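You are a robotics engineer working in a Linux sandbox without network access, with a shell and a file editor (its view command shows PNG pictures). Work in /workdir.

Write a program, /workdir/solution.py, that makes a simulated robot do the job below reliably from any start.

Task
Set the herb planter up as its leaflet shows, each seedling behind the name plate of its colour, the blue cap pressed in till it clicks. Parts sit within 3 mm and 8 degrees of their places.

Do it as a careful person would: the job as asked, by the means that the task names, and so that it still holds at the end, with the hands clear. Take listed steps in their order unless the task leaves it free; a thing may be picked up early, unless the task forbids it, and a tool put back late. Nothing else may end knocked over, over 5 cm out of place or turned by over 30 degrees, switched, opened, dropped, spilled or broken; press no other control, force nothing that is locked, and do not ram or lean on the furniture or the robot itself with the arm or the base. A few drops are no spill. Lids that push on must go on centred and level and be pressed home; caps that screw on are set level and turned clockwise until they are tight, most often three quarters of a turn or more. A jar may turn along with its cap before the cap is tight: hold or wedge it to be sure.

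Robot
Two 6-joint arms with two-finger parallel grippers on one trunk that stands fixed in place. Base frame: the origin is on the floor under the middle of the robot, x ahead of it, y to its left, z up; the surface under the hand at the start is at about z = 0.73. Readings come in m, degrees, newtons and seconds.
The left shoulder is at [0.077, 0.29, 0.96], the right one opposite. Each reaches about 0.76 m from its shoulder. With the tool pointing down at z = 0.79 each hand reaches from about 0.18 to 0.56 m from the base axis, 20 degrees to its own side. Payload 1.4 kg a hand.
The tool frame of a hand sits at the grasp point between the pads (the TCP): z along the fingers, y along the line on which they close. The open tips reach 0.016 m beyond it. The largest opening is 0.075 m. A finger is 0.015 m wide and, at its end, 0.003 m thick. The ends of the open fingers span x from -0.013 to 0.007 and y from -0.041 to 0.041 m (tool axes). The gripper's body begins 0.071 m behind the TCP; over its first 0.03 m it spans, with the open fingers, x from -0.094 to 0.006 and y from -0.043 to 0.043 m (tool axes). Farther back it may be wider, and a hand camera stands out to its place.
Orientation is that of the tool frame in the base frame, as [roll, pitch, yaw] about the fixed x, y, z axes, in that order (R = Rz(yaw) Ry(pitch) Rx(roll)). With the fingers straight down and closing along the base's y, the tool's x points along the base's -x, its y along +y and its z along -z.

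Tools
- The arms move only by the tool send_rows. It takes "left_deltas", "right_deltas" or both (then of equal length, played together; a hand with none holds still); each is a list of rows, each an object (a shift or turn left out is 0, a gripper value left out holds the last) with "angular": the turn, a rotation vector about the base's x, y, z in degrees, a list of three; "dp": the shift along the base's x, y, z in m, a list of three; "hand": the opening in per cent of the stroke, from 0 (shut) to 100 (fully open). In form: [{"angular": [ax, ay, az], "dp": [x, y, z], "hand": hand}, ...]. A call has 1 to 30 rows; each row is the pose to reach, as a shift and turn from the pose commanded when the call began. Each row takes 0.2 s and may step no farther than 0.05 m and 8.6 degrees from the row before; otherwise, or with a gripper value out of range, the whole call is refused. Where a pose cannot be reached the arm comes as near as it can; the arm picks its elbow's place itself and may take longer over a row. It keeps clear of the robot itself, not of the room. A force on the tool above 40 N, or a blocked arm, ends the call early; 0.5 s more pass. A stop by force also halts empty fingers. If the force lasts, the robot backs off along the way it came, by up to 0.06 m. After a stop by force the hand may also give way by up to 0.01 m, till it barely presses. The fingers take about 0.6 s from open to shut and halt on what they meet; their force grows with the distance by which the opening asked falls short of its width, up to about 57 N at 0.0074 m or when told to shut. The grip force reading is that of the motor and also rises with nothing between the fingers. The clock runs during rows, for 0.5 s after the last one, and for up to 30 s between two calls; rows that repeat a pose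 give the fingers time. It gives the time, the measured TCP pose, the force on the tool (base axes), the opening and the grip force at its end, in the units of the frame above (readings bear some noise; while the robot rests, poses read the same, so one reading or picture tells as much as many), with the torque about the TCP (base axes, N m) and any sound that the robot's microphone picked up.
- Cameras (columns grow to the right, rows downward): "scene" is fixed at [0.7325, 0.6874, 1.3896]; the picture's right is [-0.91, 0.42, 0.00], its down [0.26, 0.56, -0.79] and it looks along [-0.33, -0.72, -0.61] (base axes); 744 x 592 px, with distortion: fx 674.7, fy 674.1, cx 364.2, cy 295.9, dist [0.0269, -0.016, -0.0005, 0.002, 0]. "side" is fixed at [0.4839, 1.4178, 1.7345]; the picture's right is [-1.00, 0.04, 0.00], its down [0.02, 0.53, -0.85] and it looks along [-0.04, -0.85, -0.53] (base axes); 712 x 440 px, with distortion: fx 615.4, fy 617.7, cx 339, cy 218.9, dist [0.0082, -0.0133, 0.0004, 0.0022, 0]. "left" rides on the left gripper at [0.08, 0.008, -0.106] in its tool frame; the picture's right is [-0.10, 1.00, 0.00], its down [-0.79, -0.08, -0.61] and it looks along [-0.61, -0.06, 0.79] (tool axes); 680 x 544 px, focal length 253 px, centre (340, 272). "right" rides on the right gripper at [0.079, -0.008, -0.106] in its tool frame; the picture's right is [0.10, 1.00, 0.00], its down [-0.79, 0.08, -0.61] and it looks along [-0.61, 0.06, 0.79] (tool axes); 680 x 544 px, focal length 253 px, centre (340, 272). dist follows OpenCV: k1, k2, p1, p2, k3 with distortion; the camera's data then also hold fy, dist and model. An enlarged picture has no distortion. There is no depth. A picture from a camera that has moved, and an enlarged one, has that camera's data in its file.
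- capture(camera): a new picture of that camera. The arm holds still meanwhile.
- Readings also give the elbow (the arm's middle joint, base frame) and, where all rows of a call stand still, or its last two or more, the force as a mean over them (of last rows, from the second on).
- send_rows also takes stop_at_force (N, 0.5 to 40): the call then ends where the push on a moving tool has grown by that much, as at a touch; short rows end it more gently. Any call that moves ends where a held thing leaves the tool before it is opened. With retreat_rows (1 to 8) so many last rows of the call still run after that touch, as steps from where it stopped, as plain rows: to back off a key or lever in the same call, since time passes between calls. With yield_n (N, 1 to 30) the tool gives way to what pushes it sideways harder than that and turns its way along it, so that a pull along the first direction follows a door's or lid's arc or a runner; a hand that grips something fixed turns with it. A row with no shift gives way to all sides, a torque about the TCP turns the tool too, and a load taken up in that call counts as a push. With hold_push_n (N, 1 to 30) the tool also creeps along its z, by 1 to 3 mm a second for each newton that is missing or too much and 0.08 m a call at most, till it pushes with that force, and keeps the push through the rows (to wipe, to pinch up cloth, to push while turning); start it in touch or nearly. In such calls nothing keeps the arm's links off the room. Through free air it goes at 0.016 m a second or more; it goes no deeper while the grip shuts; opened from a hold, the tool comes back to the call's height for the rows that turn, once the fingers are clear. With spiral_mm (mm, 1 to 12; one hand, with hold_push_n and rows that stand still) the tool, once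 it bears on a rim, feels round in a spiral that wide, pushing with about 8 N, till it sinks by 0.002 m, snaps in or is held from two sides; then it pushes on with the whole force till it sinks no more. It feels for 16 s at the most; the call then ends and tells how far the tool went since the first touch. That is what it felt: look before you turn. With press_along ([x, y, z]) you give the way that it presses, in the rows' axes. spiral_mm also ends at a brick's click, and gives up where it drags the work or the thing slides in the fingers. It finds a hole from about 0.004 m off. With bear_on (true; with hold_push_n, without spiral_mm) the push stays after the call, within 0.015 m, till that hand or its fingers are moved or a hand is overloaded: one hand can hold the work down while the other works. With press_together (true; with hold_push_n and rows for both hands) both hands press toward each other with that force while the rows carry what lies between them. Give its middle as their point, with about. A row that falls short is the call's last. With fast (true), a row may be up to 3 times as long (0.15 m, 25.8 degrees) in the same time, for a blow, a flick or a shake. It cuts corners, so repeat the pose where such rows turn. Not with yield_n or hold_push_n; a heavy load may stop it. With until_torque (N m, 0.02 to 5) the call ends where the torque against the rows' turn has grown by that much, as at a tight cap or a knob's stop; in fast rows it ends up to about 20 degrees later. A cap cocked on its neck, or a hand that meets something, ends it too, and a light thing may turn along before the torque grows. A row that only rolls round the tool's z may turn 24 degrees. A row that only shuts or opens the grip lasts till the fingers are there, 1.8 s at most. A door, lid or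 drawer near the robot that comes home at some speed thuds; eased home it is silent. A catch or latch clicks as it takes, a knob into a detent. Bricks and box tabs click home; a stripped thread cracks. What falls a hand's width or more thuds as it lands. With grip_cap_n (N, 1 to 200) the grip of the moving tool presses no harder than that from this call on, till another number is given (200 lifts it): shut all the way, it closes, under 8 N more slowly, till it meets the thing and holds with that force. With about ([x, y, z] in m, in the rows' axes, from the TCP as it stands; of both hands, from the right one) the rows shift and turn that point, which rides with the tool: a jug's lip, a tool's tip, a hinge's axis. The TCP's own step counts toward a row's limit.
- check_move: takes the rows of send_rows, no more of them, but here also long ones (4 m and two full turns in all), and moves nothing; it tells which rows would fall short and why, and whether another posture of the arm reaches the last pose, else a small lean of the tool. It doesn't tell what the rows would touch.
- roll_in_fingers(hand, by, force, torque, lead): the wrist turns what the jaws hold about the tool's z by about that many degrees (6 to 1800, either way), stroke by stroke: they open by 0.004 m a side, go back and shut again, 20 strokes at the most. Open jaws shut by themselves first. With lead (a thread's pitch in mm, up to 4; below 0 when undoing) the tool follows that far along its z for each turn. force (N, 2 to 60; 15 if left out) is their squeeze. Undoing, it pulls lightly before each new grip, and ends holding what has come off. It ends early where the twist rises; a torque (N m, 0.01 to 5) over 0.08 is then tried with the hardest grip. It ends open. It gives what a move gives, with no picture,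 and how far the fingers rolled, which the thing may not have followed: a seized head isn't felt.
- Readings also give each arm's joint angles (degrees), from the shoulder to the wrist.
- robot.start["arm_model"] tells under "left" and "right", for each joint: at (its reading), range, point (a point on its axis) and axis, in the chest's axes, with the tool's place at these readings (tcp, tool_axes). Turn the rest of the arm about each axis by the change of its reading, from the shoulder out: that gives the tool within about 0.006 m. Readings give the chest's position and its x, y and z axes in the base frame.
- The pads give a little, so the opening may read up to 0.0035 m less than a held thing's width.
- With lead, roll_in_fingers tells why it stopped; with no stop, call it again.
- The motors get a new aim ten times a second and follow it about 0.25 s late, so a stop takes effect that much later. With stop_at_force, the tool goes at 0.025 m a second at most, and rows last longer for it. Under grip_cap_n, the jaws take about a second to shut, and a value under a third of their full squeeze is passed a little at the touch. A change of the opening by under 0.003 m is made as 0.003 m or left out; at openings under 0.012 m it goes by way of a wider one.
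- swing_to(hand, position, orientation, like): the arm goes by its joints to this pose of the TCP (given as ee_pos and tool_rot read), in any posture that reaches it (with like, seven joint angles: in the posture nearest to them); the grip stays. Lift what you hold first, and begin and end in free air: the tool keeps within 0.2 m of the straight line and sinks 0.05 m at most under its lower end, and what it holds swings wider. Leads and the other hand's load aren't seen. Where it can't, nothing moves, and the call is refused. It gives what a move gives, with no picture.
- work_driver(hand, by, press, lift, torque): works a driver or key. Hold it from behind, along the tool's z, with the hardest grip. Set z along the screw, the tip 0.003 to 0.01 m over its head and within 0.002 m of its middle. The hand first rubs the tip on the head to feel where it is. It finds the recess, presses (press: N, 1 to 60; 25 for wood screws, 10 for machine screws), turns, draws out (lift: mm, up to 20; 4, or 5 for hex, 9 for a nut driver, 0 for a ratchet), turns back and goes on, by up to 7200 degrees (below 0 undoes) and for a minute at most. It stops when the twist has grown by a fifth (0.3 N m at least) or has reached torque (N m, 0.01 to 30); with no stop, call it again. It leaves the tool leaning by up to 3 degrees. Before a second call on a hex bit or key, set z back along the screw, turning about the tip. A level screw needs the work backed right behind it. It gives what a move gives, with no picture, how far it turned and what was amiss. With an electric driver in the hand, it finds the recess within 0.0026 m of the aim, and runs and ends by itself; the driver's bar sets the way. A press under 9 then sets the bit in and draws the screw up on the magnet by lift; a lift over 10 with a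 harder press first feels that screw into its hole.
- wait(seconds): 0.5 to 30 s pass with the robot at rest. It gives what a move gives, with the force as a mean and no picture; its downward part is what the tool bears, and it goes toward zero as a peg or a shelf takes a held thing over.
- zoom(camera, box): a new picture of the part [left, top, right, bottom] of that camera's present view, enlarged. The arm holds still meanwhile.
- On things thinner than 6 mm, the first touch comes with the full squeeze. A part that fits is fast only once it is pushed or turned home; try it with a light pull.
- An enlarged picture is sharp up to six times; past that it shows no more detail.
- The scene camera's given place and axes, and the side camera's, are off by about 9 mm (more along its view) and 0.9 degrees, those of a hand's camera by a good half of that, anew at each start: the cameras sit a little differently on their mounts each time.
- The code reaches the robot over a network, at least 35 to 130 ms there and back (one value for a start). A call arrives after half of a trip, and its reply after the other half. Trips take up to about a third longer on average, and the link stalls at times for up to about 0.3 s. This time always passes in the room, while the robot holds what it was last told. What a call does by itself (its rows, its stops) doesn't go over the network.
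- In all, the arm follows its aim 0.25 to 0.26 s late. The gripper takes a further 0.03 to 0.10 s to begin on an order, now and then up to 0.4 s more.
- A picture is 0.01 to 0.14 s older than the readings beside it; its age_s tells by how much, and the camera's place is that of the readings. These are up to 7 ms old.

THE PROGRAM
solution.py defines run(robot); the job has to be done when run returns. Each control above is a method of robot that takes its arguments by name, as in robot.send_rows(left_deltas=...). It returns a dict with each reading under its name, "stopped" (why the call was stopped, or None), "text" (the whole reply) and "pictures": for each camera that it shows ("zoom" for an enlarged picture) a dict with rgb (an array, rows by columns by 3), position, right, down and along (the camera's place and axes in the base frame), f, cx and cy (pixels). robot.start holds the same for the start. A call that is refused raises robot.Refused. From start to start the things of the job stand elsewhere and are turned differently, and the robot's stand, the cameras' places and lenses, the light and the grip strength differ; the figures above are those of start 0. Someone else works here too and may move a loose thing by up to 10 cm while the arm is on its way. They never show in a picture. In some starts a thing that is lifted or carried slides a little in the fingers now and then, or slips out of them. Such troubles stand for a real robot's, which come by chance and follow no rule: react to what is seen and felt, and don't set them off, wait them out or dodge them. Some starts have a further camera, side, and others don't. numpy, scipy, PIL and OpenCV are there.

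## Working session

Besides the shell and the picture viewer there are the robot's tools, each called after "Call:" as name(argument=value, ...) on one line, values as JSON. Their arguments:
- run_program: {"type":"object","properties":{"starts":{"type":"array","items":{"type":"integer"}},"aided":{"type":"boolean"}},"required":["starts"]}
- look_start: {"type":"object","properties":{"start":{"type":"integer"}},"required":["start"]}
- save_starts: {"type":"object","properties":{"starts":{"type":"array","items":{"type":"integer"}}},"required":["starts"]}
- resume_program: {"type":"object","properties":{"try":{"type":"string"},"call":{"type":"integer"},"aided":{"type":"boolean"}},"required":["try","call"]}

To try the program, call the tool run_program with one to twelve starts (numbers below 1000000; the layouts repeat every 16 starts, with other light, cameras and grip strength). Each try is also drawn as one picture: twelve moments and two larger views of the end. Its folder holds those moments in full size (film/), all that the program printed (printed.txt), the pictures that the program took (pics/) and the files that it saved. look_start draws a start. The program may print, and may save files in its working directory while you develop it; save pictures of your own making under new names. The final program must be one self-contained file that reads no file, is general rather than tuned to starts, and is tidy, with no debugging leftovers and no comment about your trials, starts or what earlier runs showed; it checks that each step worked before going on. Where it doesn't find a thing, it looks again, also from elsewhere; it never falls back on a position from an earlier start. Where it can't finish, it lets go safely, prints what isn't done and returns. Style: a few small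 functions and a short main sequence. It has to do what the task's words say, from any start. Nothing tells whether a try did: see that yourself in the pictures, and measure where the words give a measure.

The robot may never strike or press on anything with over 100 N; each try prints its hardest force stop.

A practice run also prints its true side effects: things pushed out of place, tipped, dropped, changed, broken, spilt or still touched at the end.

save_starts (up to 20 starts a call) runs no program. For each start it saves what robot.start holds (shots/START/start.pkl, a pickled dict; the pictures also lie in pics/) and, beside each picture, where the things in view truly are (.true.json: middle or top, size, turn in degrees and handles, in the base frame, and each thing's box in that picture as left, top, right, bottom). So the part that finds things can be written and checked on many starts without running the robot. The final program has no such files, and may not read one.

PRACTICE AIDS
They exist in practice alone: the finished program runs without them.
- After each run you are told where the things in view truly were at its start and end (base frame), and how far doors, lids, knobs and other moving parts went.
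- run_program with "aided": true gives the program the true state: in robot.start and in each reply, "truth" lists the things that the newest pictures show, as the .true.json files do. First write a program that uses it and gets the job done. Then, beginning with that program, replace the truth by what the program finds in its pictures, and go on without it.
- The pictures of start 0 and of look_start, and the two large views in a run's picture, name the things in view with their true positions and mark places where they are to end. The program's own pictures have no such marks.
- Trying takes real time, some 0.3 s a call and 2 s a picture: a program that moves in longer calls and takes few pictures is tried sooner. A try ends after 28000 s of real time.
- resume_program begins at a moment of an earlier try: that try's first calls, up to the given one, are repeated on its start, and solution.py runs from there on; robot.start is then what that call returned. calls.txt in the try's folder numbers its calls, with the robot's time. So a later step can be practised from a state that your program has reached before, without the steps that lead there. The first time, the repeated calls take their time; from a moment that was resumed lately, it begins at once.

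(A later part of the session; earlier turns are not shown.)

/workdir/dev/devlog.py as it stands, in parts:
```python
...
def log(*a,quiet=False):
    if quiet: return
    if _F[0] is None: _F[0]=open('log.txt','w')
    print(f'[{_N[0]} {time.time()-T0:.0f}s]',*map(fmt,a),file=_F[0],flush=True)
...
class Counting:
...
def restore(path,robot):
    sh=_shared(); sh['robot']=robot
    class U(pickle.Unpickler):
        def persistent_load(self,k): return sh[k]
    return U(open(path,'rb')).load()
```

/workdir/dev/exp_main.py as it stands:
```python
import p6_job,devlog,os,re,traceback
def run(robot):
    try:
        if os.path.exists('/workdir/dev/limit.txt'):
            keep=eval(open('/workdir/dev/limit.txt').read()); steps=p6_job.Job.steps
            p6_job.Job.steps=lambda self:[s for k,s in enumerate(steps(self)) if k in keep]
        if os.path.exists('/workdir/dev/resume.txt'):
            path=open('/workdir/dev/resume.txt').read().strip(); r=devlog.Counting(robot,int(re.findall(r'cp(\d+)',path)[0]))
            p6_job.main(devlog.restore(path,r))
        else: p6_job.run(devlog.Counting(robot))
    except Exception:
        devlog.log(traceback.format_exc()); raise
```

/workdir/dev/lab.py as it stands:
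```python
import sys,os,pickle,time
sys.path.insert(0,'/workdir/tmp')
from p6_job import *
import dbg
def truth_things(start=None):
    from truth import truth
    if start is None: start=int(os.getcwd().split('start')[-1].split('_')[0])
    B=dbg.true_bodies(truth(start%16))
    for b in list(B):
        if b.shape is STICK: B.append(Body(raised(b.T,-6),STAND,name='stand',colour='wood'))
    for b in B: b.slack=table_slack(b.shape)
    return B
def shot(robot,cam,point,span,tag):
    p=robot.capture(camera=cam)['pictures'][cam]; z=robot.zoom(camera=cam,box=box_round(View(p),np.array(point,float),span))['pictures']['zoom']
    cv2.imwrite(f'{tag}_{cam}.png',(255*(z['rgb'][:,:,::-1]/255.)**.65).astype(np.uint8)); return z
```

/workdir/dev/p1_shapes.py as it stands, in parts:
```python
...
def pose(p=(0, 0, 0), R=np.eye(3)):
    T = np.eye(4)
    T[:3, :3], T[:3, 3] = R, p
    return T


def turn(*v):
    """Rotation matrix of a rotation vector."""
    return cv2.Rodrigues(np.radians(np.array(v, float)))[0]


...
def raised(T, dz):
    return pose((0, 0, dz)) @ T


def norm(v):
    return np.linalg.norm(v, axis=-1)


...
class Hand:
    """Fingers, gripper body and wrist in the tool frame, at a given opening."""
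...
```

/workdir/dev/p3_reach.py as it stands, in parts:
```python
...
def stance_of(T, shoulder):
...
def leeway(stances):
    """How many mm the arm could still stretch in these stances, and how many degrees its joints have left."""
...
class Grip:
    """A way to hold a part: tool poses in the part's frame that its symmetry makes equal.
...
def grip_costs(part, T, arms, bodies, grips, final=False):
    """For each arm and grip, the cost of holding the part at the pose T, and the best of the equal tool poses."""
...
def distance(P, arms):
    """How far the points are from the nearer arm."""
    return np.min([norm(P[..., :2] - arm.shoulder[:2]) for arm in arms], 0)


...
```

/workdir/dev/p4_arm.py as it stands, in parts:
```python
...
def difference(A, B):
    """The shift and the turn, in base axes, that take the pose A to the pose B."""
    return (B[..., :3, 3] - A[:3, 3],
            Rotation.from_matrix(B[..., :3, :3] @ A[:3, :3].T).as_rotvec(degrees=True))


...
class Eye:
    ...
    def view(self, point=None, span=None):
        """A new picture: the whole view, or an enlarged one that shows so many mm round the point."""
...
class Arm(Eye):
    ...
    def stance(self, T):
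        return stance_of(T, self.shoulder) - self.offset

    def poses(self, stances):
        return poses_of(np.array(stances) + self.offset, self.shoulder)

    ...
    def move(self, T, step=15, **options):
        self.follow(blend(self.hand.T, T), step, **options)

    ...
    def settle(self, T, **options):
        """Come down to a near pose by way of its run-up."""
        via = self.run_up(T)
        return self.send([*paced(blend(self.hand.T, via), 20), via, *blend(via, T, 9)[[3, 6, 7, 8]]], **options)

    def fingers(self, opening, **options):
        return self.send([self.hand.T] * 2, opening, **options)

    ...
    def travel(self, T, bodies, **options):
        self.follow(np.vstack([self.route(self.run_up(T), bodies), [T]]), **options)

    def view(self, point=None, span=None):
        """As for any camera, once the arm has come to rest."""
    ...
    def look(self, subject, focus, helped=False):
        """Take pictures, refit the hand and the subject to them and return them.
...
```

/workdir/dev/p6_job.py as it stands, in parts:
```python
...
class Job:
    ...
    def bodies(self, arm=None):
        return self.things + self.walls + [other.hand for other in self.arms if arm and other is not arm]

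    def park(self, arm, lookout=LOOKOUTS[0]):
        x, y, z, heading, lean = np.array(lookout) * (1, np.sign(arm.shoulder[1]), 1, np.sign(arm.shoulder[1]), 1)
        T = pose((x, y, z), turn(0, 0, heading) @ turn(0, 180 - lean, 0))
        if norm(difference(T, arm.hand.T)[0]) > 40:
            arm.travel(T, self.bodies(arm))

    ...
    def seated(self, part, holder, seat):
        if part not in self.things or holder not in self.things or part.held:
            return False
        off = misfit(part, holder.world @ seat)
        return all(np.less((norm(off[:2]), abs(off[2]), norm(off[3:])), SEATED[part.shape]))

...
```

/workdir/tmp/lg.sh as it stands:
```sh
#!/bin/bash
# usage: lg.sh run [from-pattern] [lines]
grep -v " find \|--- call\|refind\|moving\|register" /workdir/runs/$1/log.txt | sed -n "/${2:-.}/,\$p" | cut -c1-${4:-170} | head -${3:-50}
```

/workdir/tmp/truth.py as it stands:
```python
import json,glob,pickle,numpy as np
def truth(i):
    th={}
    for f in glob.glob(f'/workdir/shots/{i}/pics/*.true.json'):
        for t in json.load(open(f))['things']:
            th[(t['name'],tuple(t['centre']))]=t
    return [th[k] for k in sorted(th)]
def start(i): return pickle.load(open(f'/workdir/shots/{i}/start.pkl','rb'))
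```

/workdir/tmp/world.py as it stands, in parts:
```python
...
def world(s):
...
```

View /workdir/runs/030_start149/o030.jpg

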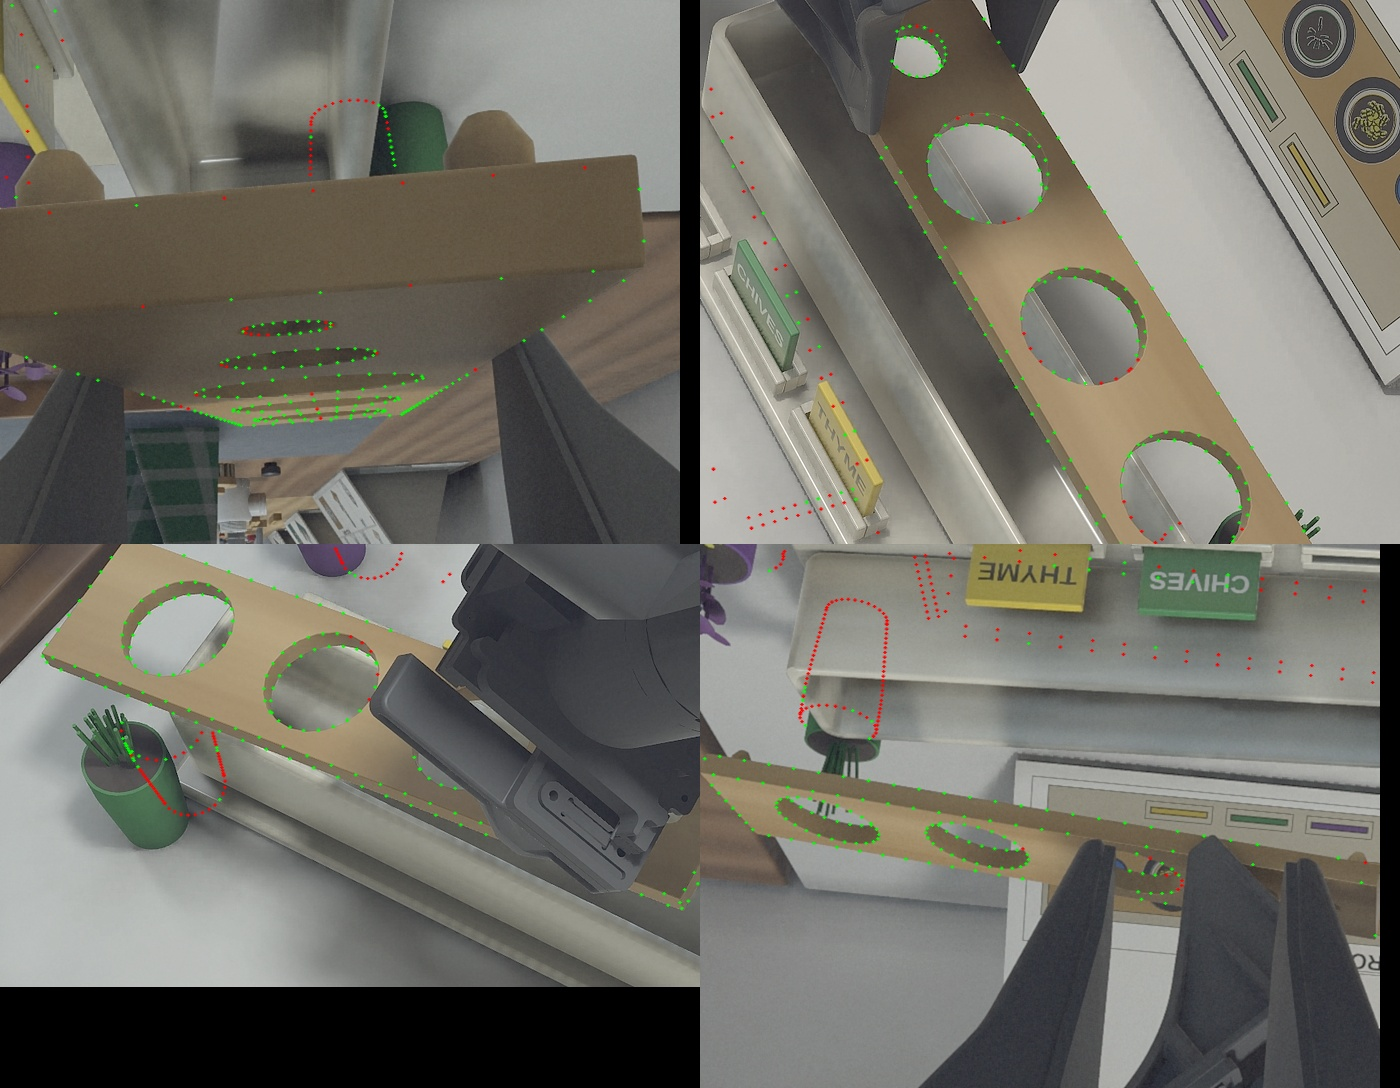

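```bash
cd /workdir; tmp/lg.sh 030_start143 "\] cup 2 " 9 230; for r in 028_start130 028_start134 028_start141 028_start144 028_start147 030_start138; do echo $r; grep -A5 "depth -\|depth [0-5] \[" runs/$r/log.txt | grep -v "moving\|refind\|register\|cap \|dipstick" | cut -c1-170 | head -8; done; cat tmp/world.py; cat > tmp/t_far2.py <<'E'
from world import *
for s in range(16):
    job=world(s)
    print(s,[(b.name,int(distance(b.world[:3,3],job.arms))) for b in job.things if distance(b.world[:3,3],job.arms)>670])
E
cd tmp; OMP_NUM_THREADS=1 python3 t_far2.py
```

```text
[45 461s] cup 2 left final width 51.40 depth 1 [-16.7 599.6 -67.8 114.    2.    0.1] [-38.1 390.  -32.5 114.3  -6.6  -3.7]
[46 465s] pick 2 0.95 [-0.4  2.7 49.9  0.1  0.5  1.4] [-0.3 -0.7 -0.1  0.2 -2.3 -0.2]
[47 469s] pick 2 0.89 [ 0.5 -1.2  3.2  0.1 -0.3 -0.4] [-0.3 -0.9  0.5 -0.  -2.3 -0.1]
[48 471s] pick 2 0.88 [-0.   0.3 -0.3 -0.2 -0.   0.2] [-0.3 -0.8  0.3  0.  -2.3 -0.2]
[48 474s] TROUBLE the fingers missed the cup 2
[48 483s] lost cup 2 0.15
[51 513s] TROUBLE the cup 2 is not to be seen
[54 552s] TROUBLE the cup 2 is not to be seen
[57 588s] TROUBLE the cup 2 is not to be seen
028_start130
028_start134
028_start141
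028_start144
028_start147
030_start138
[70 650s] chives seedling right final width 32 depth 5 [ 22.4 590.8 -42.1 123.3  -0.6  -1.6] [ 38.7 462.1  -3.8 123.3  -2.1  -2.4]
[71 656s] pick 2 0.99 [ 2.6 -1.  53.   0.5 -0.6  0.2] [-0.6 -1.6 -2.6  0.4 -1.7  0.3]
[72 658s] pick 2 1.04 [-1.5 -1.   1.4 -0.1  0.5 -0.2] [-0.6 -1.9 -2.4  0.2 -1.5  0.4]
[72 661s] held 31.20 0.99 [-0.5 -0.  -0.1 -0.3 -0.3  0.3]
import sys; sys.path[:0]=['/workdir/dev','/workdir/tmp']
from lab import *
from truth import start,truth
class R: pass
def world(s):
    r=R(); r.start=start(s); Arm.calibrate=lambda self:None; job=Job(r); B=truth_things(s)
    if not any(b.shape is TROUGH for b in B):
        ref=truth_things(11); j0=[t for t in truth(11) if 'plum' in t['name']][0]; j1=[t for t in truth(s) if 'plum' in t['name']][0]
        B.append(Body(pose(1000*(np.array(j1['centre'])-j0['centre']))@[b for b in ref if b.shape is TROUGH][0].T,TROUGH,name='trough',colour='cream'))
    for b in job.kit.values():
        c=[x for x in B if x.shape is b.shape and x.colour==b.colour]
        if c: B.remove(c[0]); b.T=c[0].T; job.things.append(b)
    job.walls.append(job.leaflet())
    for a,sg in zip(job.arms,(1,-1)): a.hand.T=pose((335,sg*320,1030),turn(0,0,-45*sg)@turn(0,144,0))
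    return job
0 [('cup 3', 708)]
1 [('lid', 677), ('chives seedling', 694)]
2 [('cup 2', 681), ('cup 3', 714)]
3 [('cup 3', 699), ('basil seedling', 678), ('chives seedling', 731)]
4 [('chives seedling', 678)]
5 [('chives seedling', 752)]
6 [('cup 3', 729)]
7 []
8 []
9 []
10 [('chives seedling', 712)]
11 [('chives seedling', 708)]
12 []
13 [('cup 3', 742)]
14 [('chives seedling', 717)]
15 [('cup 3', 746)]
```

```bash
cd /workdir; grep -h -A4 "\] cup . " runs/028_start141/log.txt | grep -v "moving\|refind\|register" | cut -c1-170 | tail -8; grep -n "cup 2" runs/030_start143/log.txt | cut -c1-200 | head -8; python3 -c "
import cv2,numpy as np
a=cv2.imread('runs/030_start143/o048.jpg'); print(a.shape); cv2.imwrite('tmp/v.jpg',a)"; grep -n "" runs/030_start143/calls.txt | sed -n '385,410p' | cut -c1-150
```

```text
[53 612s] held 47.10 0.90 [-0.3 -0.3 -0.1  0.2 -0.1 -0.1]
--
[56 646s] cup 3 left final width 51.40 [ -9.  507.8  -1.  151.5   1.5   9.1] [-46.6 494.   33.9 154.9 -13.8 -25.5]
[57 651s] pick 2 0.95 [ 3.2 -5.7 54.5  0.8  0.3  0.3] [ 1.   9.5 -6.1  3.8 -0.2 -5.7]
[58 655s] pick 2 0.93 [ 0.4 -0.3 -2.6 -0.4  0.7  0. ] [ 1.  11.7 -6.4  4.4 -0.2 -5.5]
[59 658s] pick 2 0.93 [ 0.8  0.7  2.   0.2 -0.2 -0. ] [ 1.  12.  -5.8  4.5 -0.1 -5.5]
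--
[84 893s] end basil plate [ 0.   0.1 -0.6  0.2 -0.6  1. ] chives plate [-0.3  0.4 -0.5  0.2 -0.6  0.6] thyme plate [ 0.5 -0.1 -0.4  0.  -0.3  0.7] lid [ 0.4 -0.2 -0.2 -0.
10:[0 34s] find cup 2 4 1.03 1.03@773,79
155:[45 461s] cup 2 left final width 51.40 depth 1 [-16.7 599.6 -67.8 114.    2.    0.1] [-38.1 390.  -32.5 114.3  -6.6  -3.7]
162:[48 474s] TROUBLE the fingers missed the cup 2
164:[48 483s] refind cup 2 0.15 0.17 [15.  3. -0. -0.  0.  0.]
165:[48 483s] lost cup 2 0.15
166:[48 486s] find cup 2 4 0.70 0.49@817,80 0.22@210,99 0.27@351,208 0.49@818,81 0.21@197,84 0.18@205,31 0.20@386,264 0.28@326,179
168:[49 499s] find cup 2 4 0.70 0.52@813,79 0.28@125,63 0.25@164,99 0.28@131,70 0.46@121,-60 0.25@207,237 0.25@176,112 0.33@212,131
171:[50 513s] find cup 2 4 0.70 0.47@811,81 0.22@381,320 0.19@339,309 0.50@817,79 0.21@421,294 0.35@352,272 0.24@389,266 0.18@296,270
(544, 1400, 3)
385:385 385.7 s wait
386:386 386.7 s wait
387:387 386.8 s capture
388:388 386.8 s zoom
389:389 389.6 s send_rows
390:390 390.6 s wait
391:391 391.7 s wait
392:392 392.7 s wait
393:393 392.7 s capture
394:394 392.8 s zoom
395:395 394.9 s send_rows
396:396 395.9 s wait
397:397 395.9 s capture
398:398 396.0 s zoom
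399:399 400.4 s send_rows
400:400 401.8 s send_rows
401:401 403.6 s send_rows
402:402 404.7 s send_rows
403:403 409.3 s send_rows
404:404 409.3 s zoom
405:405 409.4 s zoom
406:406 410.4 s wait
407:407 410.4 s zoom
408:408 411.5 s wait
409:409 412.5 s wait
410:410 412.6 s zoom
```

View /workdir/runs/030_start143/o048.jpg

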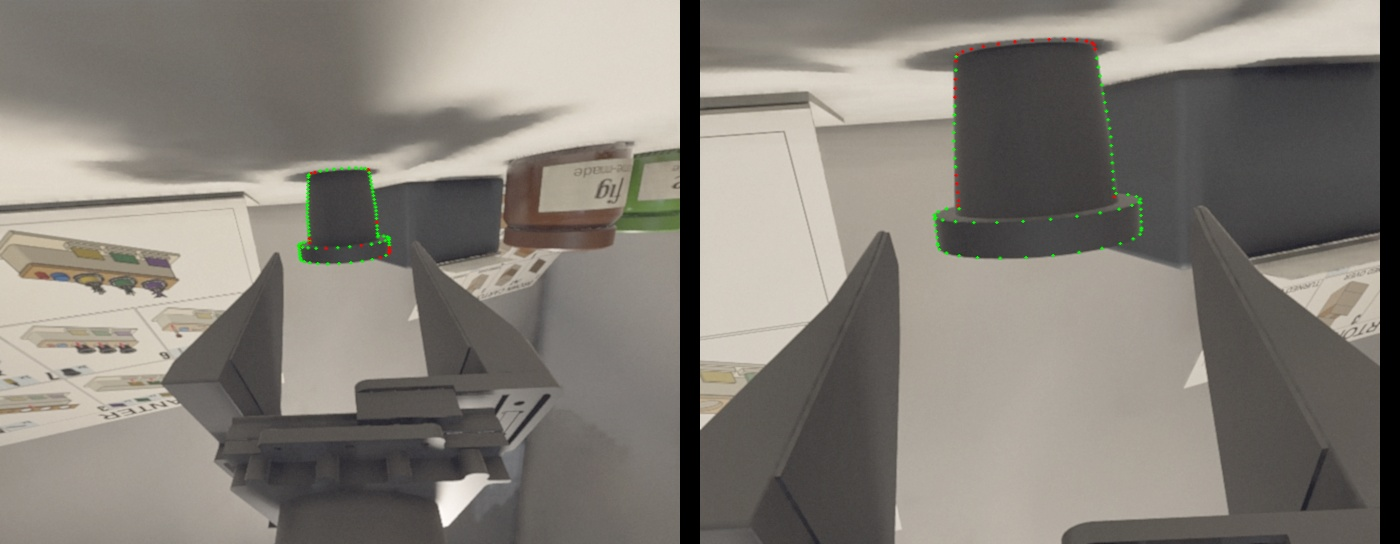

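```bash
cd /workdir; cat dev/lab.py dev/dbg.py; ls runs/030_start143/cp* | tr '\n' ' '; grep "\-\-\- call" runs/030_start143/log.txt | head -12; grep -A8 "chives seedling right" runs/028_start147/log.txt | grep -v "moving\|refind\|register" | cut -c1-200 | head -8
```

```text
import sys,os,pickle,time
sys.path.insert(0,'/workdir/tmp')
from p6_job import *
import dbg
def truth_things(start=None):
    from truth import truth
    if start is None: start=int(os.getcwd().split('start')[-1].split('_')[0])
    B=dbg.true_bodies(truth(start%16))
    for b in list(B):
        if b.shape is STICK: B.append(Body(raised(b.T,-6),STAND,name='stand',colour='wood'))
    for b in B: b.slack=table_slack(b.shape)
    return B
def shot(robot,cam,point,span,tag):
    p=robot.capture(camera=cam)['pictures'][cam]; z=robot.zoom(camera=cam,box=box_round(View(p),np.array(point,float),span))['pictures']['zoom']
    cv2.imwrite(f'{tag}_{cam}.png',(255*(z['rgb'][:,:,::-1]/255.)**.65).astype(np.uint8)); return z
from p2_fit import *
import p2_fit
def draw(view,bodies,scale=1,gain=.65,others=None):
    im=(255*(view.rgb[:,:,::-1]/255.)**gain).astype(np.uint8); im=cv2.resize(im,None,fx=scale,fy=scale,interpolation=cv2.INTER_CUBIC)
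    for b in bodies:
        P,Q,uv,n=edge_samples(view,b); k=in_sight(view,b,P,bodies if others is None else others)
        if not k.any(): continue
        off,w=find_edges(view,uv[k],n[k],2)
        for u,o,c in zip(uv[k],off,w):
            cv2.circle(im,tuple(np.int32(((u+.5)*scale-.5)*8)),8,(0,255,0) if abs(o)<1.2 and c>.2 else (0,0,255),-1,cv2.LINE_AA,3)
    return im
def tool(r,h): return pose(np.array(r[h+'_ee_pos'])*1000,Rotation.from_euler('xyz',r[h+'_tool_rot'],degrees=True).as_matrix())
def true_bodies(T):
    out=[]
    for t in T:
        n=t['name']; s=TROUGH if 'trough' in n else LID if 'lid' in n else CUP if 'cup' in n else POT if 'seedl' in n else PLATE if 'name pl' in n else CAP if 'cap' in n else STICK if n=='dipstick' else None
        if s is None: continue
        W=pose((t['centre'][0]*1000,t['centre'][1]*1000,t['foot_top_z'][0]*1000),turn(0,0,t['yaw']))
        if s is TROUGH: W=W@pose((0,14,0))
        c={'bas':'purple','chi':'green','thy':'yellow','fil':'blue','dip':'red','gro':'black'}.get(n[:3],'wood' if s is LID else 'cream' if s is TROUGH else None)
        out.append(Body(W,s,name=n,colour=c))
        if n=='thyme name plate': out.append(Body(raised(W,-6),RACK,name='rack',colour='wood'))
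    return out
runs/030_start143/cp120.pkl runs/030_start143/cp176.pkl runs/030_start143/cp18.pkl runs/030_start143/cp201.pkl runs/030_start143/cp247.pkl runs/030_start143/cp287.pkl runs/030_start143/cp334.pkl runs/030_start143/cp383.pkl runs/030_start143/cp429.pkl runs/030_start143/cp459.pkl runs/030_start143/cp491.pkl runs/030_start143/cp521.pkl runs/030_start143/cp551.pkl runs/030_start143/cp581.pkl runs/030_start143/cp61.pkl runs/030_start143/cp610.pkl runs/030_start143/cp638.pkl [1 41s] --- call 18 basil plate
[6 91s] --- call 61 basil plate
[13 154s] --- call 120 chives plate
[19 216s] --- call 176 thyme plate
[22 250s] --- call 201 lid
[28 305s] --- call 247 lid
[33 350s] --- call 287 cap
[39 398s] --- call 334 dipstick
[45 459s] --- call 383 cup 1
[51 513s] --- call 429 cup 2
[54 552s] --- call 459 cup 2
[57 588s] --- call 491 cup 2
[62 649s] chives seedling right final width 32 [ 11.5 597.5 -67.3 115.3 -29.7 -11.1] [ 37.  434.4 -28.3 112.5  -6.3  -0.6]
[63 654s] pick 2 1.00 [-2.9 -3.7 51.8  0.3  0.1 -0.8] [ 1.3 -4.8  0.3 -1.2  3.5 -0.1]
[64 658s] pick 2 1.04 [-3.   0.1 -0.4 -0.2  0.2 -0. ] [ 1.2 -4.5  0.8 -1.   3.3 -0.3]
[65 661s] pick 2 1.04 [-2.4 -0.1  0.3  0.1 -0.1 -0. ] [ 1.2 -4.4  1.  -1.   3.3 -0.4]
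[65 663s] TROUBLE the fingers missed the chives seedlinggrep: warning: stray \ before -
grep: warning: stray \ before -
```

```bash
cd /workdir; cat > dev/exp.py <<'E'
from p6_job import *
import devlog,traceback
def true_of(reply,part):
    best=None
    for t in reply.get('truth',[]):
        c=np.array(t['centre'])*1000
        if ('cup' in t['name'])==(part.shape is CUP) and ('seedl' in t['name'])==(part.shape is POT):
            d=norm(c[:2]-part.world[:2,3])
            if best is None or d<best[0]: best=d,c
    return best[1] if best else None
def run(robot):
  try:
    r=devlog.Counting(robot,18); job=devlog.restore('/workdir/runs/030_start143/cp18.pkl',r)
    cups=sorted([b for b in job.things if b.shape is CUP],key=lambda b:b.world[0,3])
    for part,width,low,trials in ((cups[1],51.4,35,[(1,5),(-4,3),(-4,8),(-9,3),(-13,3),(-9,8)]),(job.kit['chives seedling'],32,43,[(2,5),(-2,3),(-2,8),(-5,3),(-8,3),(-5,8)])):
        for depth,force in trials:
            grips=[Grip(0,low,range(0,360,6),lean,depth,width) for lean in (60,63,66)]
            c,k=grip_costs(part,part.world,job.arms,job.bodies(),grips); a,g=np.unravel_index(c.argmin(),c.shape); arm=job.arms[a]; grip=grips[g]; G=grip.poses[k[a,g]]
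            log('TRIAL',part.name,depth,force,arm.name,c.min(),arm.stance(part.world@G))
            if c.min()>500: continue
            job.park(job.arms[1-a]); bodies=job.bodies(arm)
            arm.travel(raised(part.world@G,45),bodies,opening=grip.opening)
            for attempt in range(4):
                arm.look(part,(part.world@G)[:3,3],helped=attempt==0); off=difference(part.world@G,arm.hand.T)[0]
                if attempt and norm(off)<1.5 or attempt==3: break
                arm.settle(part.world@G)
            t0=true_of(r.capture(camera='scene'),part)
            arm.fingers(0,grip_cap_n=force); gap=arm.gap
            t1=true_of(r.capture(camera='scene'),part)
            T=arm.hand.T; arm.move(raised(T,30))
            t2=true_of(r.capture(camera='scene'),part); g2=arm.gap
            arm.view(arm.hand.T[:3,3],160)
            arm.move(T); arm.fingers(grip.opening); arm.move(raised(T,45))
            t3=true_of(r.capture(camera='scene'),part)
            log('RESULT off',off,'gap',gap,g2,'closed',t1-t0,'lifted',t2-t0,'after',t3-t0)
            if abs(t3[2]-t0[2])>3: break
            part.T=pose(np.r_[(t3-t0)[:2],0])@part.T
  except Exception:
    devlog.log(traceback.format_exc()); raise
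E
```

```text
(no output)
```

Call:
resume_program(try="030_start143", call=18, aided=true)

```text
start 143: the program crashed; ended at 328 s after 358 calls; force stops 0; side effects: hb basil is still touched; picture: runs/031_start143/film.png
truly, at the start (base frame, m): planter lid middle [0.593, -0.086, 0.738], turned -144.0 degrees; growing cup middle [0.541, 0.181, 0.752], turned 42.0 degrees; basil seedling middle [0.32, -0.205, 0.772], turned -107.0 degrees; basil name plate middle [0.355, 0.014, 0.754], turned -126.0 degrees; growing cup middle [0.773, 0.079, 0.752], turned -21.0 degrees; chives seedling middle [0.388, -0.218, 0.772], turned 148.0 degrees; chives name plate middle [0.442, 0.136, 0.754], turned -126.0 degrees; growing cup middle [0.606, 0.213, 0.752], turned 44.0 degrees; thyme seedling middle [0.301, -0.119, 0.772], turned -156.0 degrees; thyme name plate middle [0.398, 0.075, 0.754], turned -126.0 degrees; dipstick middle [0.288, -0.032, 0.77], turned -137.0 degrees; filler cap middle [0.225, -0.115, 0.74], turned -26.0 degrees; dipstick block middle [0.288, -0.032, 0.744], turned -137.0 degrees; planter trough middle [0.464, -0.026, 0.761], turned -135.0 degrees; label rack middle [0.398, 0.075, 0.738], turned -126.0 degrees; wooden tray middle [0.17, -0.339, 0.747], turned -135.0 degrees
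truly, at the end (base frame, m): planter lid middle [0.593, -0.086, 0.738], turned -144.0 degrees; growing cup middle [0.541, 0.181, 0.752], turned 42.0 degrees; basil seedling middle [0.32, -0.198, 0.773], turned -136.0 degrees; basil name plate middle [0.355, 0.014, 0.754], turned -126.0 degrees; growing cup middle [0.773, 0.079, 0.752], turned -21.0 degrees; chives seedling middle [0.402, -0.278, 0.746], turned -164.0 degrees; chives name plate middle [0.442, 0.136, 0.754], turned -126.0 degrees; growing cup middle [0.679, 0.191, 0.751], turned 83.0 degrees; thyme seedling middle [0.301, -0.119, 0.772], turned -156.0 degrees; thyme name plate middle [0.398, 0.075, 0.754], turned -126.0 degrees; dipstick middle [0.288, -0.032, 0.77], turned -137.0 degrees; filler cap middle [0.225, -0.115, 0.74], turned -26.0 degrees; dipstick block middle [0.288, -0.032, 0.744], turned -137.0 degrees; wooden tray middle [0.17, -0.339, 0.747], turned -135.0 degrees; planter trough middle [0.464, -0.026, 0.761], turned -135.0 degrees; label rack middle [0.398, 0.075, 0.738], turned -126.0 degrees
Traceback (most recent call last):
  File "/workdir/dev/exp.py", line 30, in run
    T=arm.hand.T; arm.move(raised(T,30))
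                  ~~~~~~~~^^^^^^^^^^^^^^
  File "/workdir/dev/p4_arm.py", line 154, in move
    self.follow(blend(self.hand.T, T), step, **options)
    ~~~~~~~~~~~^^^^^^^^^^^^^^^^^^^^^^^^^^^^^^^^^^^^^^^^
  File "/workdir/dev/p4_arm.py", line 151, in follow
    raise Trouble("the arm did not get where it was sent")
p4_arm.Trouble: the arm did not get where it was sent
```

```bash
cd /workdir; grep "TRIAL\|RESULT\|!" runs/031_start143/log.txt | cut -c1-220
```

```text
[0 9s] TRIAL cup 3 1 5 left 1.51 [ -9.9 424.5 -60.2 121.1  -2.8  -2.1]
[3 33s] RESULT off [ 0.2 -0.5 -0.4] gap 49.00 49.00 closed [1. 0. 0.] lifted [ 2. -1. 28.] after [-2.  0.  0.]
[3 33s] TRIAL cup 3 -4 3 left 1.51 [-10.2 416.2 -61.2 120.5  -3.7  -2.8]
[6 57s] RESULT off [ 0.1 -0.1 -1.1] gap 47.30 48.40 closed [0. 1. 0.] lifted [ 2.  0. 29.] after [-2.  1.  0.]
[6 57s] TRIAL cup 3 -4 8 left 1.54 [-11.9 415.8 -61.4 121.   -9.8  -6.3]
[9 79s] RESULT off [ 0.8 -0.8  0.2] gap 48.20 48.20 closed [ 0. -1.  0.] lifted [ 1. -1. 28.] after [-4.  0.  0.]
[9 79s] TRIAL cup 3 -9 3 left 2.26 [-10.1 405.7 -61.2 120.5  -3.3  -2.5]
[12 101s] RESULT off [0.1 0.  0.1] gap 0.20 0.20 closed [22. -3.  0.] lifted [22. -3.  0.] after [22. -3.  0.]
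[12 101s] TRIAL cup 3 -13 3 left 1.51 [ -8.  425.3 -61.2 120.5   3.9   1.6]
[16 127s] RESULT off [ 0.4 -0.7  1.6] gap 0.00 0.00 closed [17. -5.  0.] lifted [17. -5.  0.] after [17. -5.  0.]
[16 127s] TRIAL cup 3 -9 8 left 1.51 [ -8.5 444.9 -61.3 120.4   3.2   1.2]
[19 148s] RESULT off [-0.3 -0.6  0.1] gap 0.20 0.20 closed [ 42. -15.  -1.] lifted [ 42. -15.  -1.] after [ 42. -15.  -1.]
[19 148s] TRIAL chives seedling 2 5 left 1.88 [-53.7 486.8 -53.7 121.5  16.    9. ]
[22 174s] RESULT off [1.  0.5 0.5] gap 31.10 31.10 closed [ 3. -2.  2.] lifted [ 3. -1. 25.] after [2. 2. 0.]
[22 174s] TRIAL chives seedling -2 3 left 1.72 [-53.  480.1 -47.4 121.1  17.2   8.7]
[26 199s] RESULT off [-0.2  0.3 -1.5] gap 31.70 31.70 closed [0. 0. 1.] lifted [-1.  1. 24.] after [-2.  0.  0.]
[26 199s] TRIAL chives seedling -2 8 left 1.72 [-53.1 479.2 -47.8 121.1  17.1   8.7]
[29 221s] RESULT off [ 0.  -0.2  0. ] gap 31.10 31.10 closed [0. 0. 1.] lifted [-2.  1. 24.] after [-2.  2.  0.]
[29 221s] TRIAL chives seedling -5 3 left 1.89 [-51.7 478.7 -47.8 122.5  23.3  12.7]
[32 250s] RESULT off [-0.3 -0.3 -0.6] gap 0.00 0.00 closed [-66.   9.   0.] lifted [-66.   9.   0.] after [-66.   9.   0.]
[32 250s] TRIAL chives seedling -8 3 right 3.29 [-10.4 220.8 -48.4 166.  -59.4 -74.4]
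[35 279s] RESULT off [ 0.6 -1.   0.3] gap 0.00 0.00 closed [-1. 11.  1.] lifted [-3.  9.  0.] after [-2. 11.  0.]
[35 279s] TRIAL chives seedling -5 8 right 3.44 [ -8.6 228.7 -48.8 173.7 -60.6 -83.7]
[37 297s]   ! stopped in row 5 (right hand): the held thing left the tool; the commanded pose is now the measured one stopped in row 5 (right hand): the held thing left the tool; the commanded pose is now the measured on
```

```bash
cd /workdir; cp dev/exp_main.py dev/exp.py
cat > tmp/t_far3.py <<'E'
from world import *
sh=np.array([60,-300,960.])
for shape,width,lows in ((POT,32,(39,43,46,48)),(CUP,51.4,(32,35,38))):
  for low in lows:
    out=[]
    for lean in range(60,78,2):
        G=Grip(0,low,[0],lean,0,width).poses[0]
        ds=np.arange(700,790,.5)
        for spin in (0,180):
            T=np.array([pose((60+d,-300,TABLE),turn(0,0,spin))@G for d in ds]); st=stance_of(T,sh)
            if abs(st[0,5])<20: break
        ok=leeway(st)[0]>=3
        out.append(f'{lean}:{ds[ok].max():.0f}/{put(T[0],Hand.bulk)[:,2].min()-TABLE:.0f}')
    print(low,*out)
E
cd tmp; python3 t_far3.py; cd ..; for r in runs/02[2-9]_* runs/030_*; do [ -f $r/log.txt ] && grep -h "pick" $r/log.txt | grep -c . >/dev/null; done; grep -h "030\|pick 2" runs/030_start143/log.txt | tail -3
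```

```text
39 60:731/22 62:736/16 64:742/11 66:746/5 68:750/-1 70:754/-6 72:758/-12 74:761/-17 76:764/-23
43 60:731/26 62:736/20 64:742/15 66:746/9 68:751/3 70:755/-2 72:758/-8 74:762/-13 76:764/-19
46 60:732/29 62:737/23 64:742/18 66:747/12 68:752/6 70:756/1 72:759/-5 74:762/-10 76:765/-16
48 60:732/31 62:737/25 64:742/20 66:747/14 68:752/8 70:756/3 72:759/-3 74:762/-8 76:765/-14
32 60:731/15 62:736/9 64:741/4 66:746/-2 68:750/-8 70:754/-13 72:757/-19 74:760/-24 76:762/-30
35 60:731/18 62:736/12 64:742/7 66:746/1 68:750/-5 70:754/-10 72:758/-16 74:760/-21 76:763/-27
38 60:731/21 62:736/15 64:742/10 66:746/4 68:750/-2 70:754/-7 72:758/-13 74:761/-18 76:764/-24
[46 465s] pick 2 0.95 [-0.4  2.7 49.9  0.1  0.5  1.4] [-0.3 -0.7 -0.1  0.2 -2.3 -0.2]
[47 469s] pick 2 0.89 [ 0.5 -1.2  3.2  0.1 -0.3 -0.4] [-0.3 -0.9  0.5 -0.  -2.3 -0.1]
[48 471s] pick 2 0.88 [-0.   0.3 -0.3 -0.2 -0.   0.2] [-0.3 -0.8  0.3  0.  -2.3 -0.2]
```

```bash
cd /workdir; cat > dev/exp.py <<'E'
from p6_job import *
import devlog,traceback
def run(robot):
  try:
    r=devlog.Counting(robot,18); job=devlog.restore('/workdir/runs/030_start143/cp18.pkl',r)
    for herb,low in (('chives',68),('chives',56),('thyme',60),('basil',60)):
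            part=job.kit[herb+' seedling']
            grips=[Grip(0,low,range(0,360,6),lean,9,32) for lean in (40,50,60)]
            c,k=grip_costs(part,part.world,job.arms,job.bodies(),grips); a,g=np.unravel_index(c.argmin(),c.shape); arm=job.arms[a]; grip=grips[g]; G=grip.poses[k[a,g]]
            log('TRIAL',part.name,low,arm.name,c.min(),arm.stance(part.world@G))
            if c.min()>500: continue
            job.park(job.arms[1-a]); bodies=job.bodies(arm)
            arm.travel(raised(part.world@G,45),bodies,opening=grip.opening)
            for attempt in range(4):
                arm.look(part,(part.world@G)[:3,3]); off=difference(part.world@G,arm.hand.T)[0]
                if attempt and norm(off)<2 or attempt==3: break
                arm.settle(part.world@G)
            arm.fingers(0,grip_cap_n=2); gap=arm.gap
            T=arm.hand.T; arm.move(raised(T,10)); arm.look(part,T[:3,3],helped=True)
            log('RESULT off',off,'gap',gap,arm.gap)
            arm.move(T); arm.fingers(grip.opening); arm.move(raised(T,45))
  except Exception:
    devlog.log(traceback.format_exc()); raise
E
```

```text
(no output)
```

Call:
resume_program(try="030_start143", call=18)

```text
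start 143: the program ran to its end; ended at 112 s after 97 calls; force stops 0; side effects: none; picture: runs/032_start143/film.png
truly, at the start (base frame, m): planter lid middle [0.593, -0.086, 0.738], turned -144.0 degrees; growing cup middle [0.541, 0.181, 0.752], turned 42.0 degrees; basil seedling middle [0.32, -0.205, 0.772], turned -107.0 degrees; basil name plate middle [0.355, 0.014, 0.754], turned -126.0 degrees; growing cup middle [0.773, 0.079, 0.752], turned -21.0 degrees; chives seedling middle [0.388, -0.218, 0.772], turned 148.0 degrees; chives name plate middle [0.442, 0.136, 0.754], turned -126.0 degrees; growing cup middle [0.606, 0.213, 0.752], turned 44.0 degrees; thyme seedling middle [0.301, -0.119, 0.772], turned -156.0 degrees; thyme name plate middle [0.398, 0.075, 0.754], turned -126.0 degrees; dipstick middle [0.288, -0.032, 0.77], turned -137.0 degrees; filler cap middle [0.225, -0.115, 0.74], turned -26.0 degrees; dipstick block middle [0.288, -0.032, 0.744], turned -137.0 degrees; planter trough middle [0.464, -0.026, 0.761], turned -135.0 degrees; label rack middle [0.398, 0.075, 0.738], turned -126.0 degrees; wooden tray middle [0.17, -0.339, 0.747], turned -135.0 degrees
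truly, at the end (base frame, m): planter lid middle [0.593, -0.086, 0.738], turned -144.0 degrees; growing cup middle [0.541, 0.181, 0.752], turned 42.0 degrees; basil seedling middle [0.32, -0.205, 0.772], turned -107.0 degrees; basil name plate middle [0.355, 0.014, 0.754], turned -126.0 degrees; growing cup middle [0.773, 0.079, 0.752], turned -21.0 degrees; chives seedling middle [0.381, -0.22, 0.772], turned 149.0 degrees; chives name plate middle [0.442, 0.136, 0.754], turned -126.0 degrees; growing cup middle [0.606, 0.213, 0.752], turned 44.0 degrees; thyme seedling middle [0.3, -0.118, 0.772], turned -156.0 degrees; thyme name plate middle [0.398, 0.075, 0.754], turned -126.0 degrees; dipstick middle [0.288, -0.032, 0.77], turned -137.0 degrees; filler cap middle [0.225, -0.115, 0.74], turned -26.0 degrees; dipstick block middle [0.288, -0.032, 0.744], turned -137.0 degrees; wooden tray middle [0.17, -0.339, 0.747], turned -135.0 degrees; planter trough middle [0.464, -0.026, 0.761], turned -135.0 degrees; label rack middle [0.398, 0.075, 0.738], turned -126.0 degrees
```

```bash
cd /workdir; grep "TRIAL\|RESULT\|!" runs/032_start143/log.txt | cut -c1-220; cp dev/exp_main.py dev/exp.py
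```

```text
[0 0s] TRIAL chives seedling 68 right 0.65 [ 14.2 259.4  11.5 139.2   0.8   1.7]
[3 15s] RESULT off [ 0.6 -1.3 -0.6] gap 25.60 25.60
[3 18s] TRIAL chives seedling 56 right 0.65 [ 14.  256.2   0.6 138.9   0.7   1.9]
[6 33s] RESULT off [ 0.1 -0.  -0.3] gap 25.60 25.60
[6 37s] TRIAL thyme seedling 60 left 0.65 [-60.2 410.2   2.1 141.2   0.6  -0. ]
[9 57s] RESULT off [ 0.5 -0.6  0.6] gap 25.90 25.90
[9 61s] TRIAL basil seedling 60 left 0.65 [-62.9 488.7   6.8 139.6  -0.9  -3.2]
[13 80s] RESULT off [ 0.7  0.2 -0.2] gap 25.70 25.70
```

```bash
cd /workdir; cp dev/p6_job.py tmp/p6_lasso.py; ls runs/00[1-4]*/pics | head -40; ls tmp/a tmp/b | head; ls pics
```

```text
runs/002_start11/pics:
000_left.json
000_left.png
000_right.json
000_right.png
000_scene.json
000_scene.png
000_side.json
000_side.png
001_zoom.json
001_zoom.png
002_zoom.json
002_zoom.png
003_zoom.json
003_zoom.png
004_zoom.json
004_zoom.png
005_zoom.json
005_zoom.png
006_zoom.json
006_zoom.png
007_zoom.json
007_zoom.png
008_zoom.json
008_zoom.png
009_zoom.json
009_zoom.png
010_zoom.json
010_zoom.png

runs/003_start0/pics:
000_left.json
000_left.png
000_right.json
000_right.png
000_scene.json
000_scene.png
000_side.json
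000_side.png
006_left.json
tmp/a:
d33.jpg
d34.jpg
d35.jpg
d36.jpg
d37.jpg
d39.jpg
log.txt
out.txt
```

```bash
cd /workdir; python3 -c "
import cv2,glob,numpy as np
P=sorted(glob.glob('runs/002_start11/pics/0*zoom.png')); print(len(P))
ims=[cv2.resize(cv2.imread(p),(200,160)) for p in P[:12]]
cv2.imwrite('tmp/v.jpg',np.vstack([np.hstack(ims[:6]),np.hstack(ims[6:12])]))"
```

```text
10Traceback (most recent call last):
  File "<string>", line 5, in <module>
    cv2.imwrite('tmp/v.jpg',np.vstack([np.hstack(ims[:6]),np.hstack(ims[6:12])]))
                            ~~~~~~~~~^^^^^^^^^^^^^^^^^^^^^^^^^^^^^^^^^^^^^^^^^^^
    return _nx.concatenate(arrs, 0, dtype=dtype, casting=casting)
           ~~~~~~~~~~~~~~~^^^^^^^^^^^^^^^^^^^^^^^^^^^^^^^^^^^^^^^
ValueError: all the input array dimensions except for the concatenation axis must match exactly, but along dimension 1, the array at index 0 has size 1200 and the array at index 1 has size 800
```

View /workdir/tmp/v.jpg

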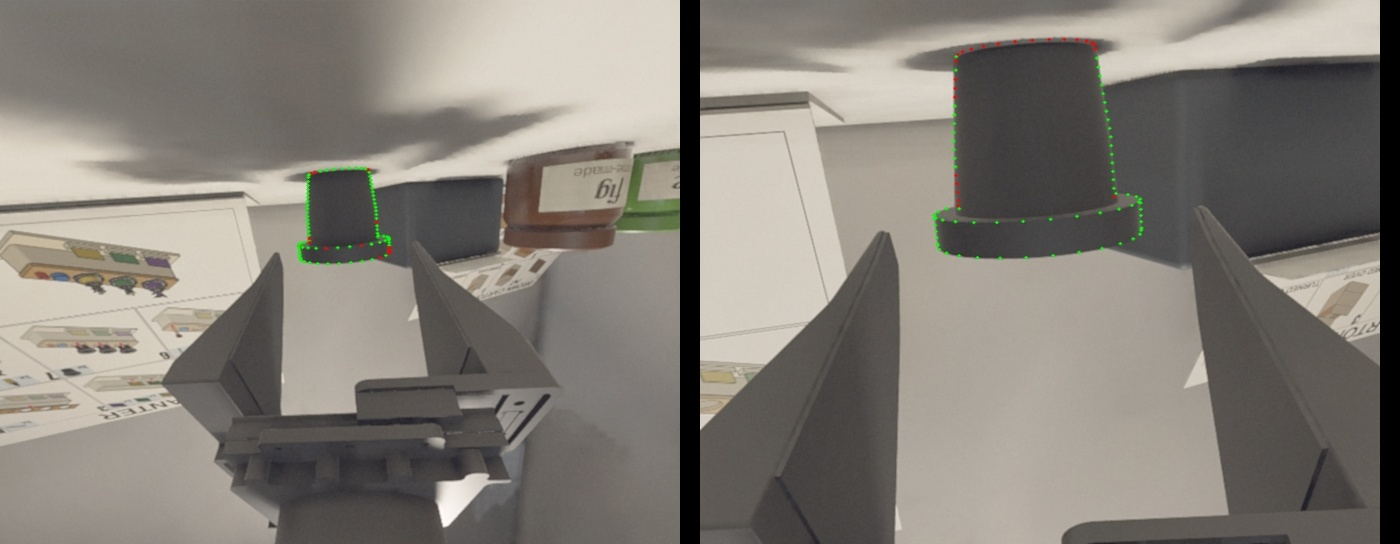

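```bash
cd /workdir; python3 -c "
import cv2,glob,numpy as np
P=sorted(glob.glob('runs/002_start11/pics/0*zoom.png')); print(len(P))
ims=[cv2.resize(cv2.imread(p),(200,160)) for p in P[:10]]
cv2.imwrite('tmp/v.jpg',np.vstack([np.hstack(ims[:5]),np.hstack(ims[5:10])]))"
```

```text
10
```

View /workdir/tmp/v.jpg

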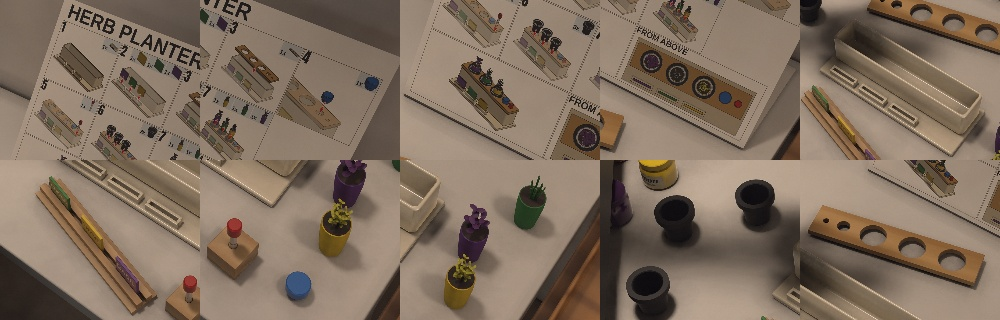

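```bash
cd /workdir; grep -H "TROUBLE" runs/02[2-9]_*/log.txt runs/030_*/log.txt | sed 's/runs\///; s/\/log.txt//; s/\[.*\] TROUBLE//' | uniq -c | cut -c1-120; for r in runs/022_start13 runs/030_start143; do grep -B5 "slipped" $r/log.txt | grep -v "moving\|refind\|register" | cut -c1-170 | head -7; done; ls -d runs/0[23]* | tr '\n' ' ' | sed 's/runs\///g'
```

```text
      1 022_start13: the thyme plate does not go in
      1 022_start13: the arm was stopped on its way
      1 022_start13: the hand's camera does not see what it should
      1 022_start13: the cup 2 is caught on something
      1 022_start13: the chives seedling is caught on something
      1 022_start13: the thyme seedling is caught on something
      8 022_start5: the basil plate does not go in
      4 022_start8: the basil plate does not go in
      1 022_start8: the thyme plate does not go in
      1 024_start100: the lid slipped out of the fingers
      5 024_start100: the hand's camera does not see what it should
      4 024_start102: the fingers missed the cap
      1 024_start103: the fingers missed the lid
      2 024_start105: the basil plate does not go in
      1 024_start105: the thyme plate does not go in
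      1 024_start108: the basil plate does not go in
      1 024_start108: the cup 2 is not where it was
      1 024_start108: the hand's camera does not see what it should
      1 024_start108: the fingers missed the chives seedling
      1 024_start110: the basil plate does not go in
      2 024_start110: the basil seedling is not where it was
      1 024_start110: the hand's camera does not see what it should
      1 024_start110: the basil seedling is not where it was
      1 024_start110: the hand's camera does not see what it should
      1 024_start110: the basil seedling is not where it was
      2 024_start110: the hand's camera does not see what it should
      1 024_start110: the basil seedling is not where it was
      1 024_start111: the fingers missed the cap
      1 024_start97: the basil plate does not go in
      1 024_start98: the thyme plate does not go in
      2 024_start98: the hand's camera does not see what it should
      1 024_start99: the hand's camera does not see what it should
      9 024_start99: the chives seedling is out of reach
      5 025_start113: the chives plate does not go in
      9 025_start113: the thyme plate does not go in
      9 025_start115: the chives plate does not go in
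      9 025_start118: the cap is out of reach
      9 025_start121: the chives plate does not go in
      9 025_start126: the chives plate does not go in
      2 026_start129: the thyme plate does not go in
      1 028_start141: the lid is not where it was
      1 028_start143: the chives plate does not go in
      1 028_start147: the fingers missed the chives seedling
      3 028_start147: the chives seedling is not where it was
      1 028_start147: the fingers missed the chives seedling
      4 028_start147: the chives seedling is not where it was
      1 030_start143: the lid slipped out of the fingers
      1 030_start143: the fingers missed the cup 2
      8 030_start143: the cup 2 is not to be seen
      1 030_start147: the arm did not get where it was sent
      1 030_start147: the chives seedling is not where it was
      4 030_start147: the chives seedling cannot be drawn nearer
      1 030_start147: the lid is not where it was put
      1 030_start147: the fingers missed the basil seedling
      8 030_start147: the basil seedling is out of reach
      1 030_start149: the chives seedling is not where it was
      6 030_start149: the chives seedling cannot be drawn nearer
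      9 030_start149: the lid is out of reach
[20 221s] pick 2 1.03 [-0.   1.4 53.1 -0.1 -0.8 -0.3] [ 0.5  3.2 -3.1  1.2  1.2  0.2]
[21 225s] pick 2 1.06 [ 0.1 -0.9 -0.6 -0.1  0.4  0. ] [ 0.5  3.3 -3.2  1.2  1.3  0.1]
[21 228s] held 57.10 1.08 [ 0.  -0.7  0.   0.1 -0.  -0.2]
[21 229s]   ! stopped in row 6 (right hand): the held thing left the tool; the commanded pose is now the measured one stopped in row 6 (right hand): the held thing left t
[21 229s] TROUBLE the lid slipped out of the fingers
020_start11 021_start11 022_start0 022_start13 022_start5 022_start8 023_start5 024_start100 024_start102 024_start103 024_start105 024_start106 024_start108 024_start110 024_start111 024_start96 024_start97 024_start98 024_start99 025_start112 025_start113 025_start115 025_start118 025_start121 025_start126 026_start113 026_start115 026_start121 026_start126 026_start129 026_start131 027_start6 028_start130 028_start134 028_start141 028_start143 028_start144 028_start147 029_start143 030_start138 030_start143 030_start147 030_start149 031_start143 032_start143 
```

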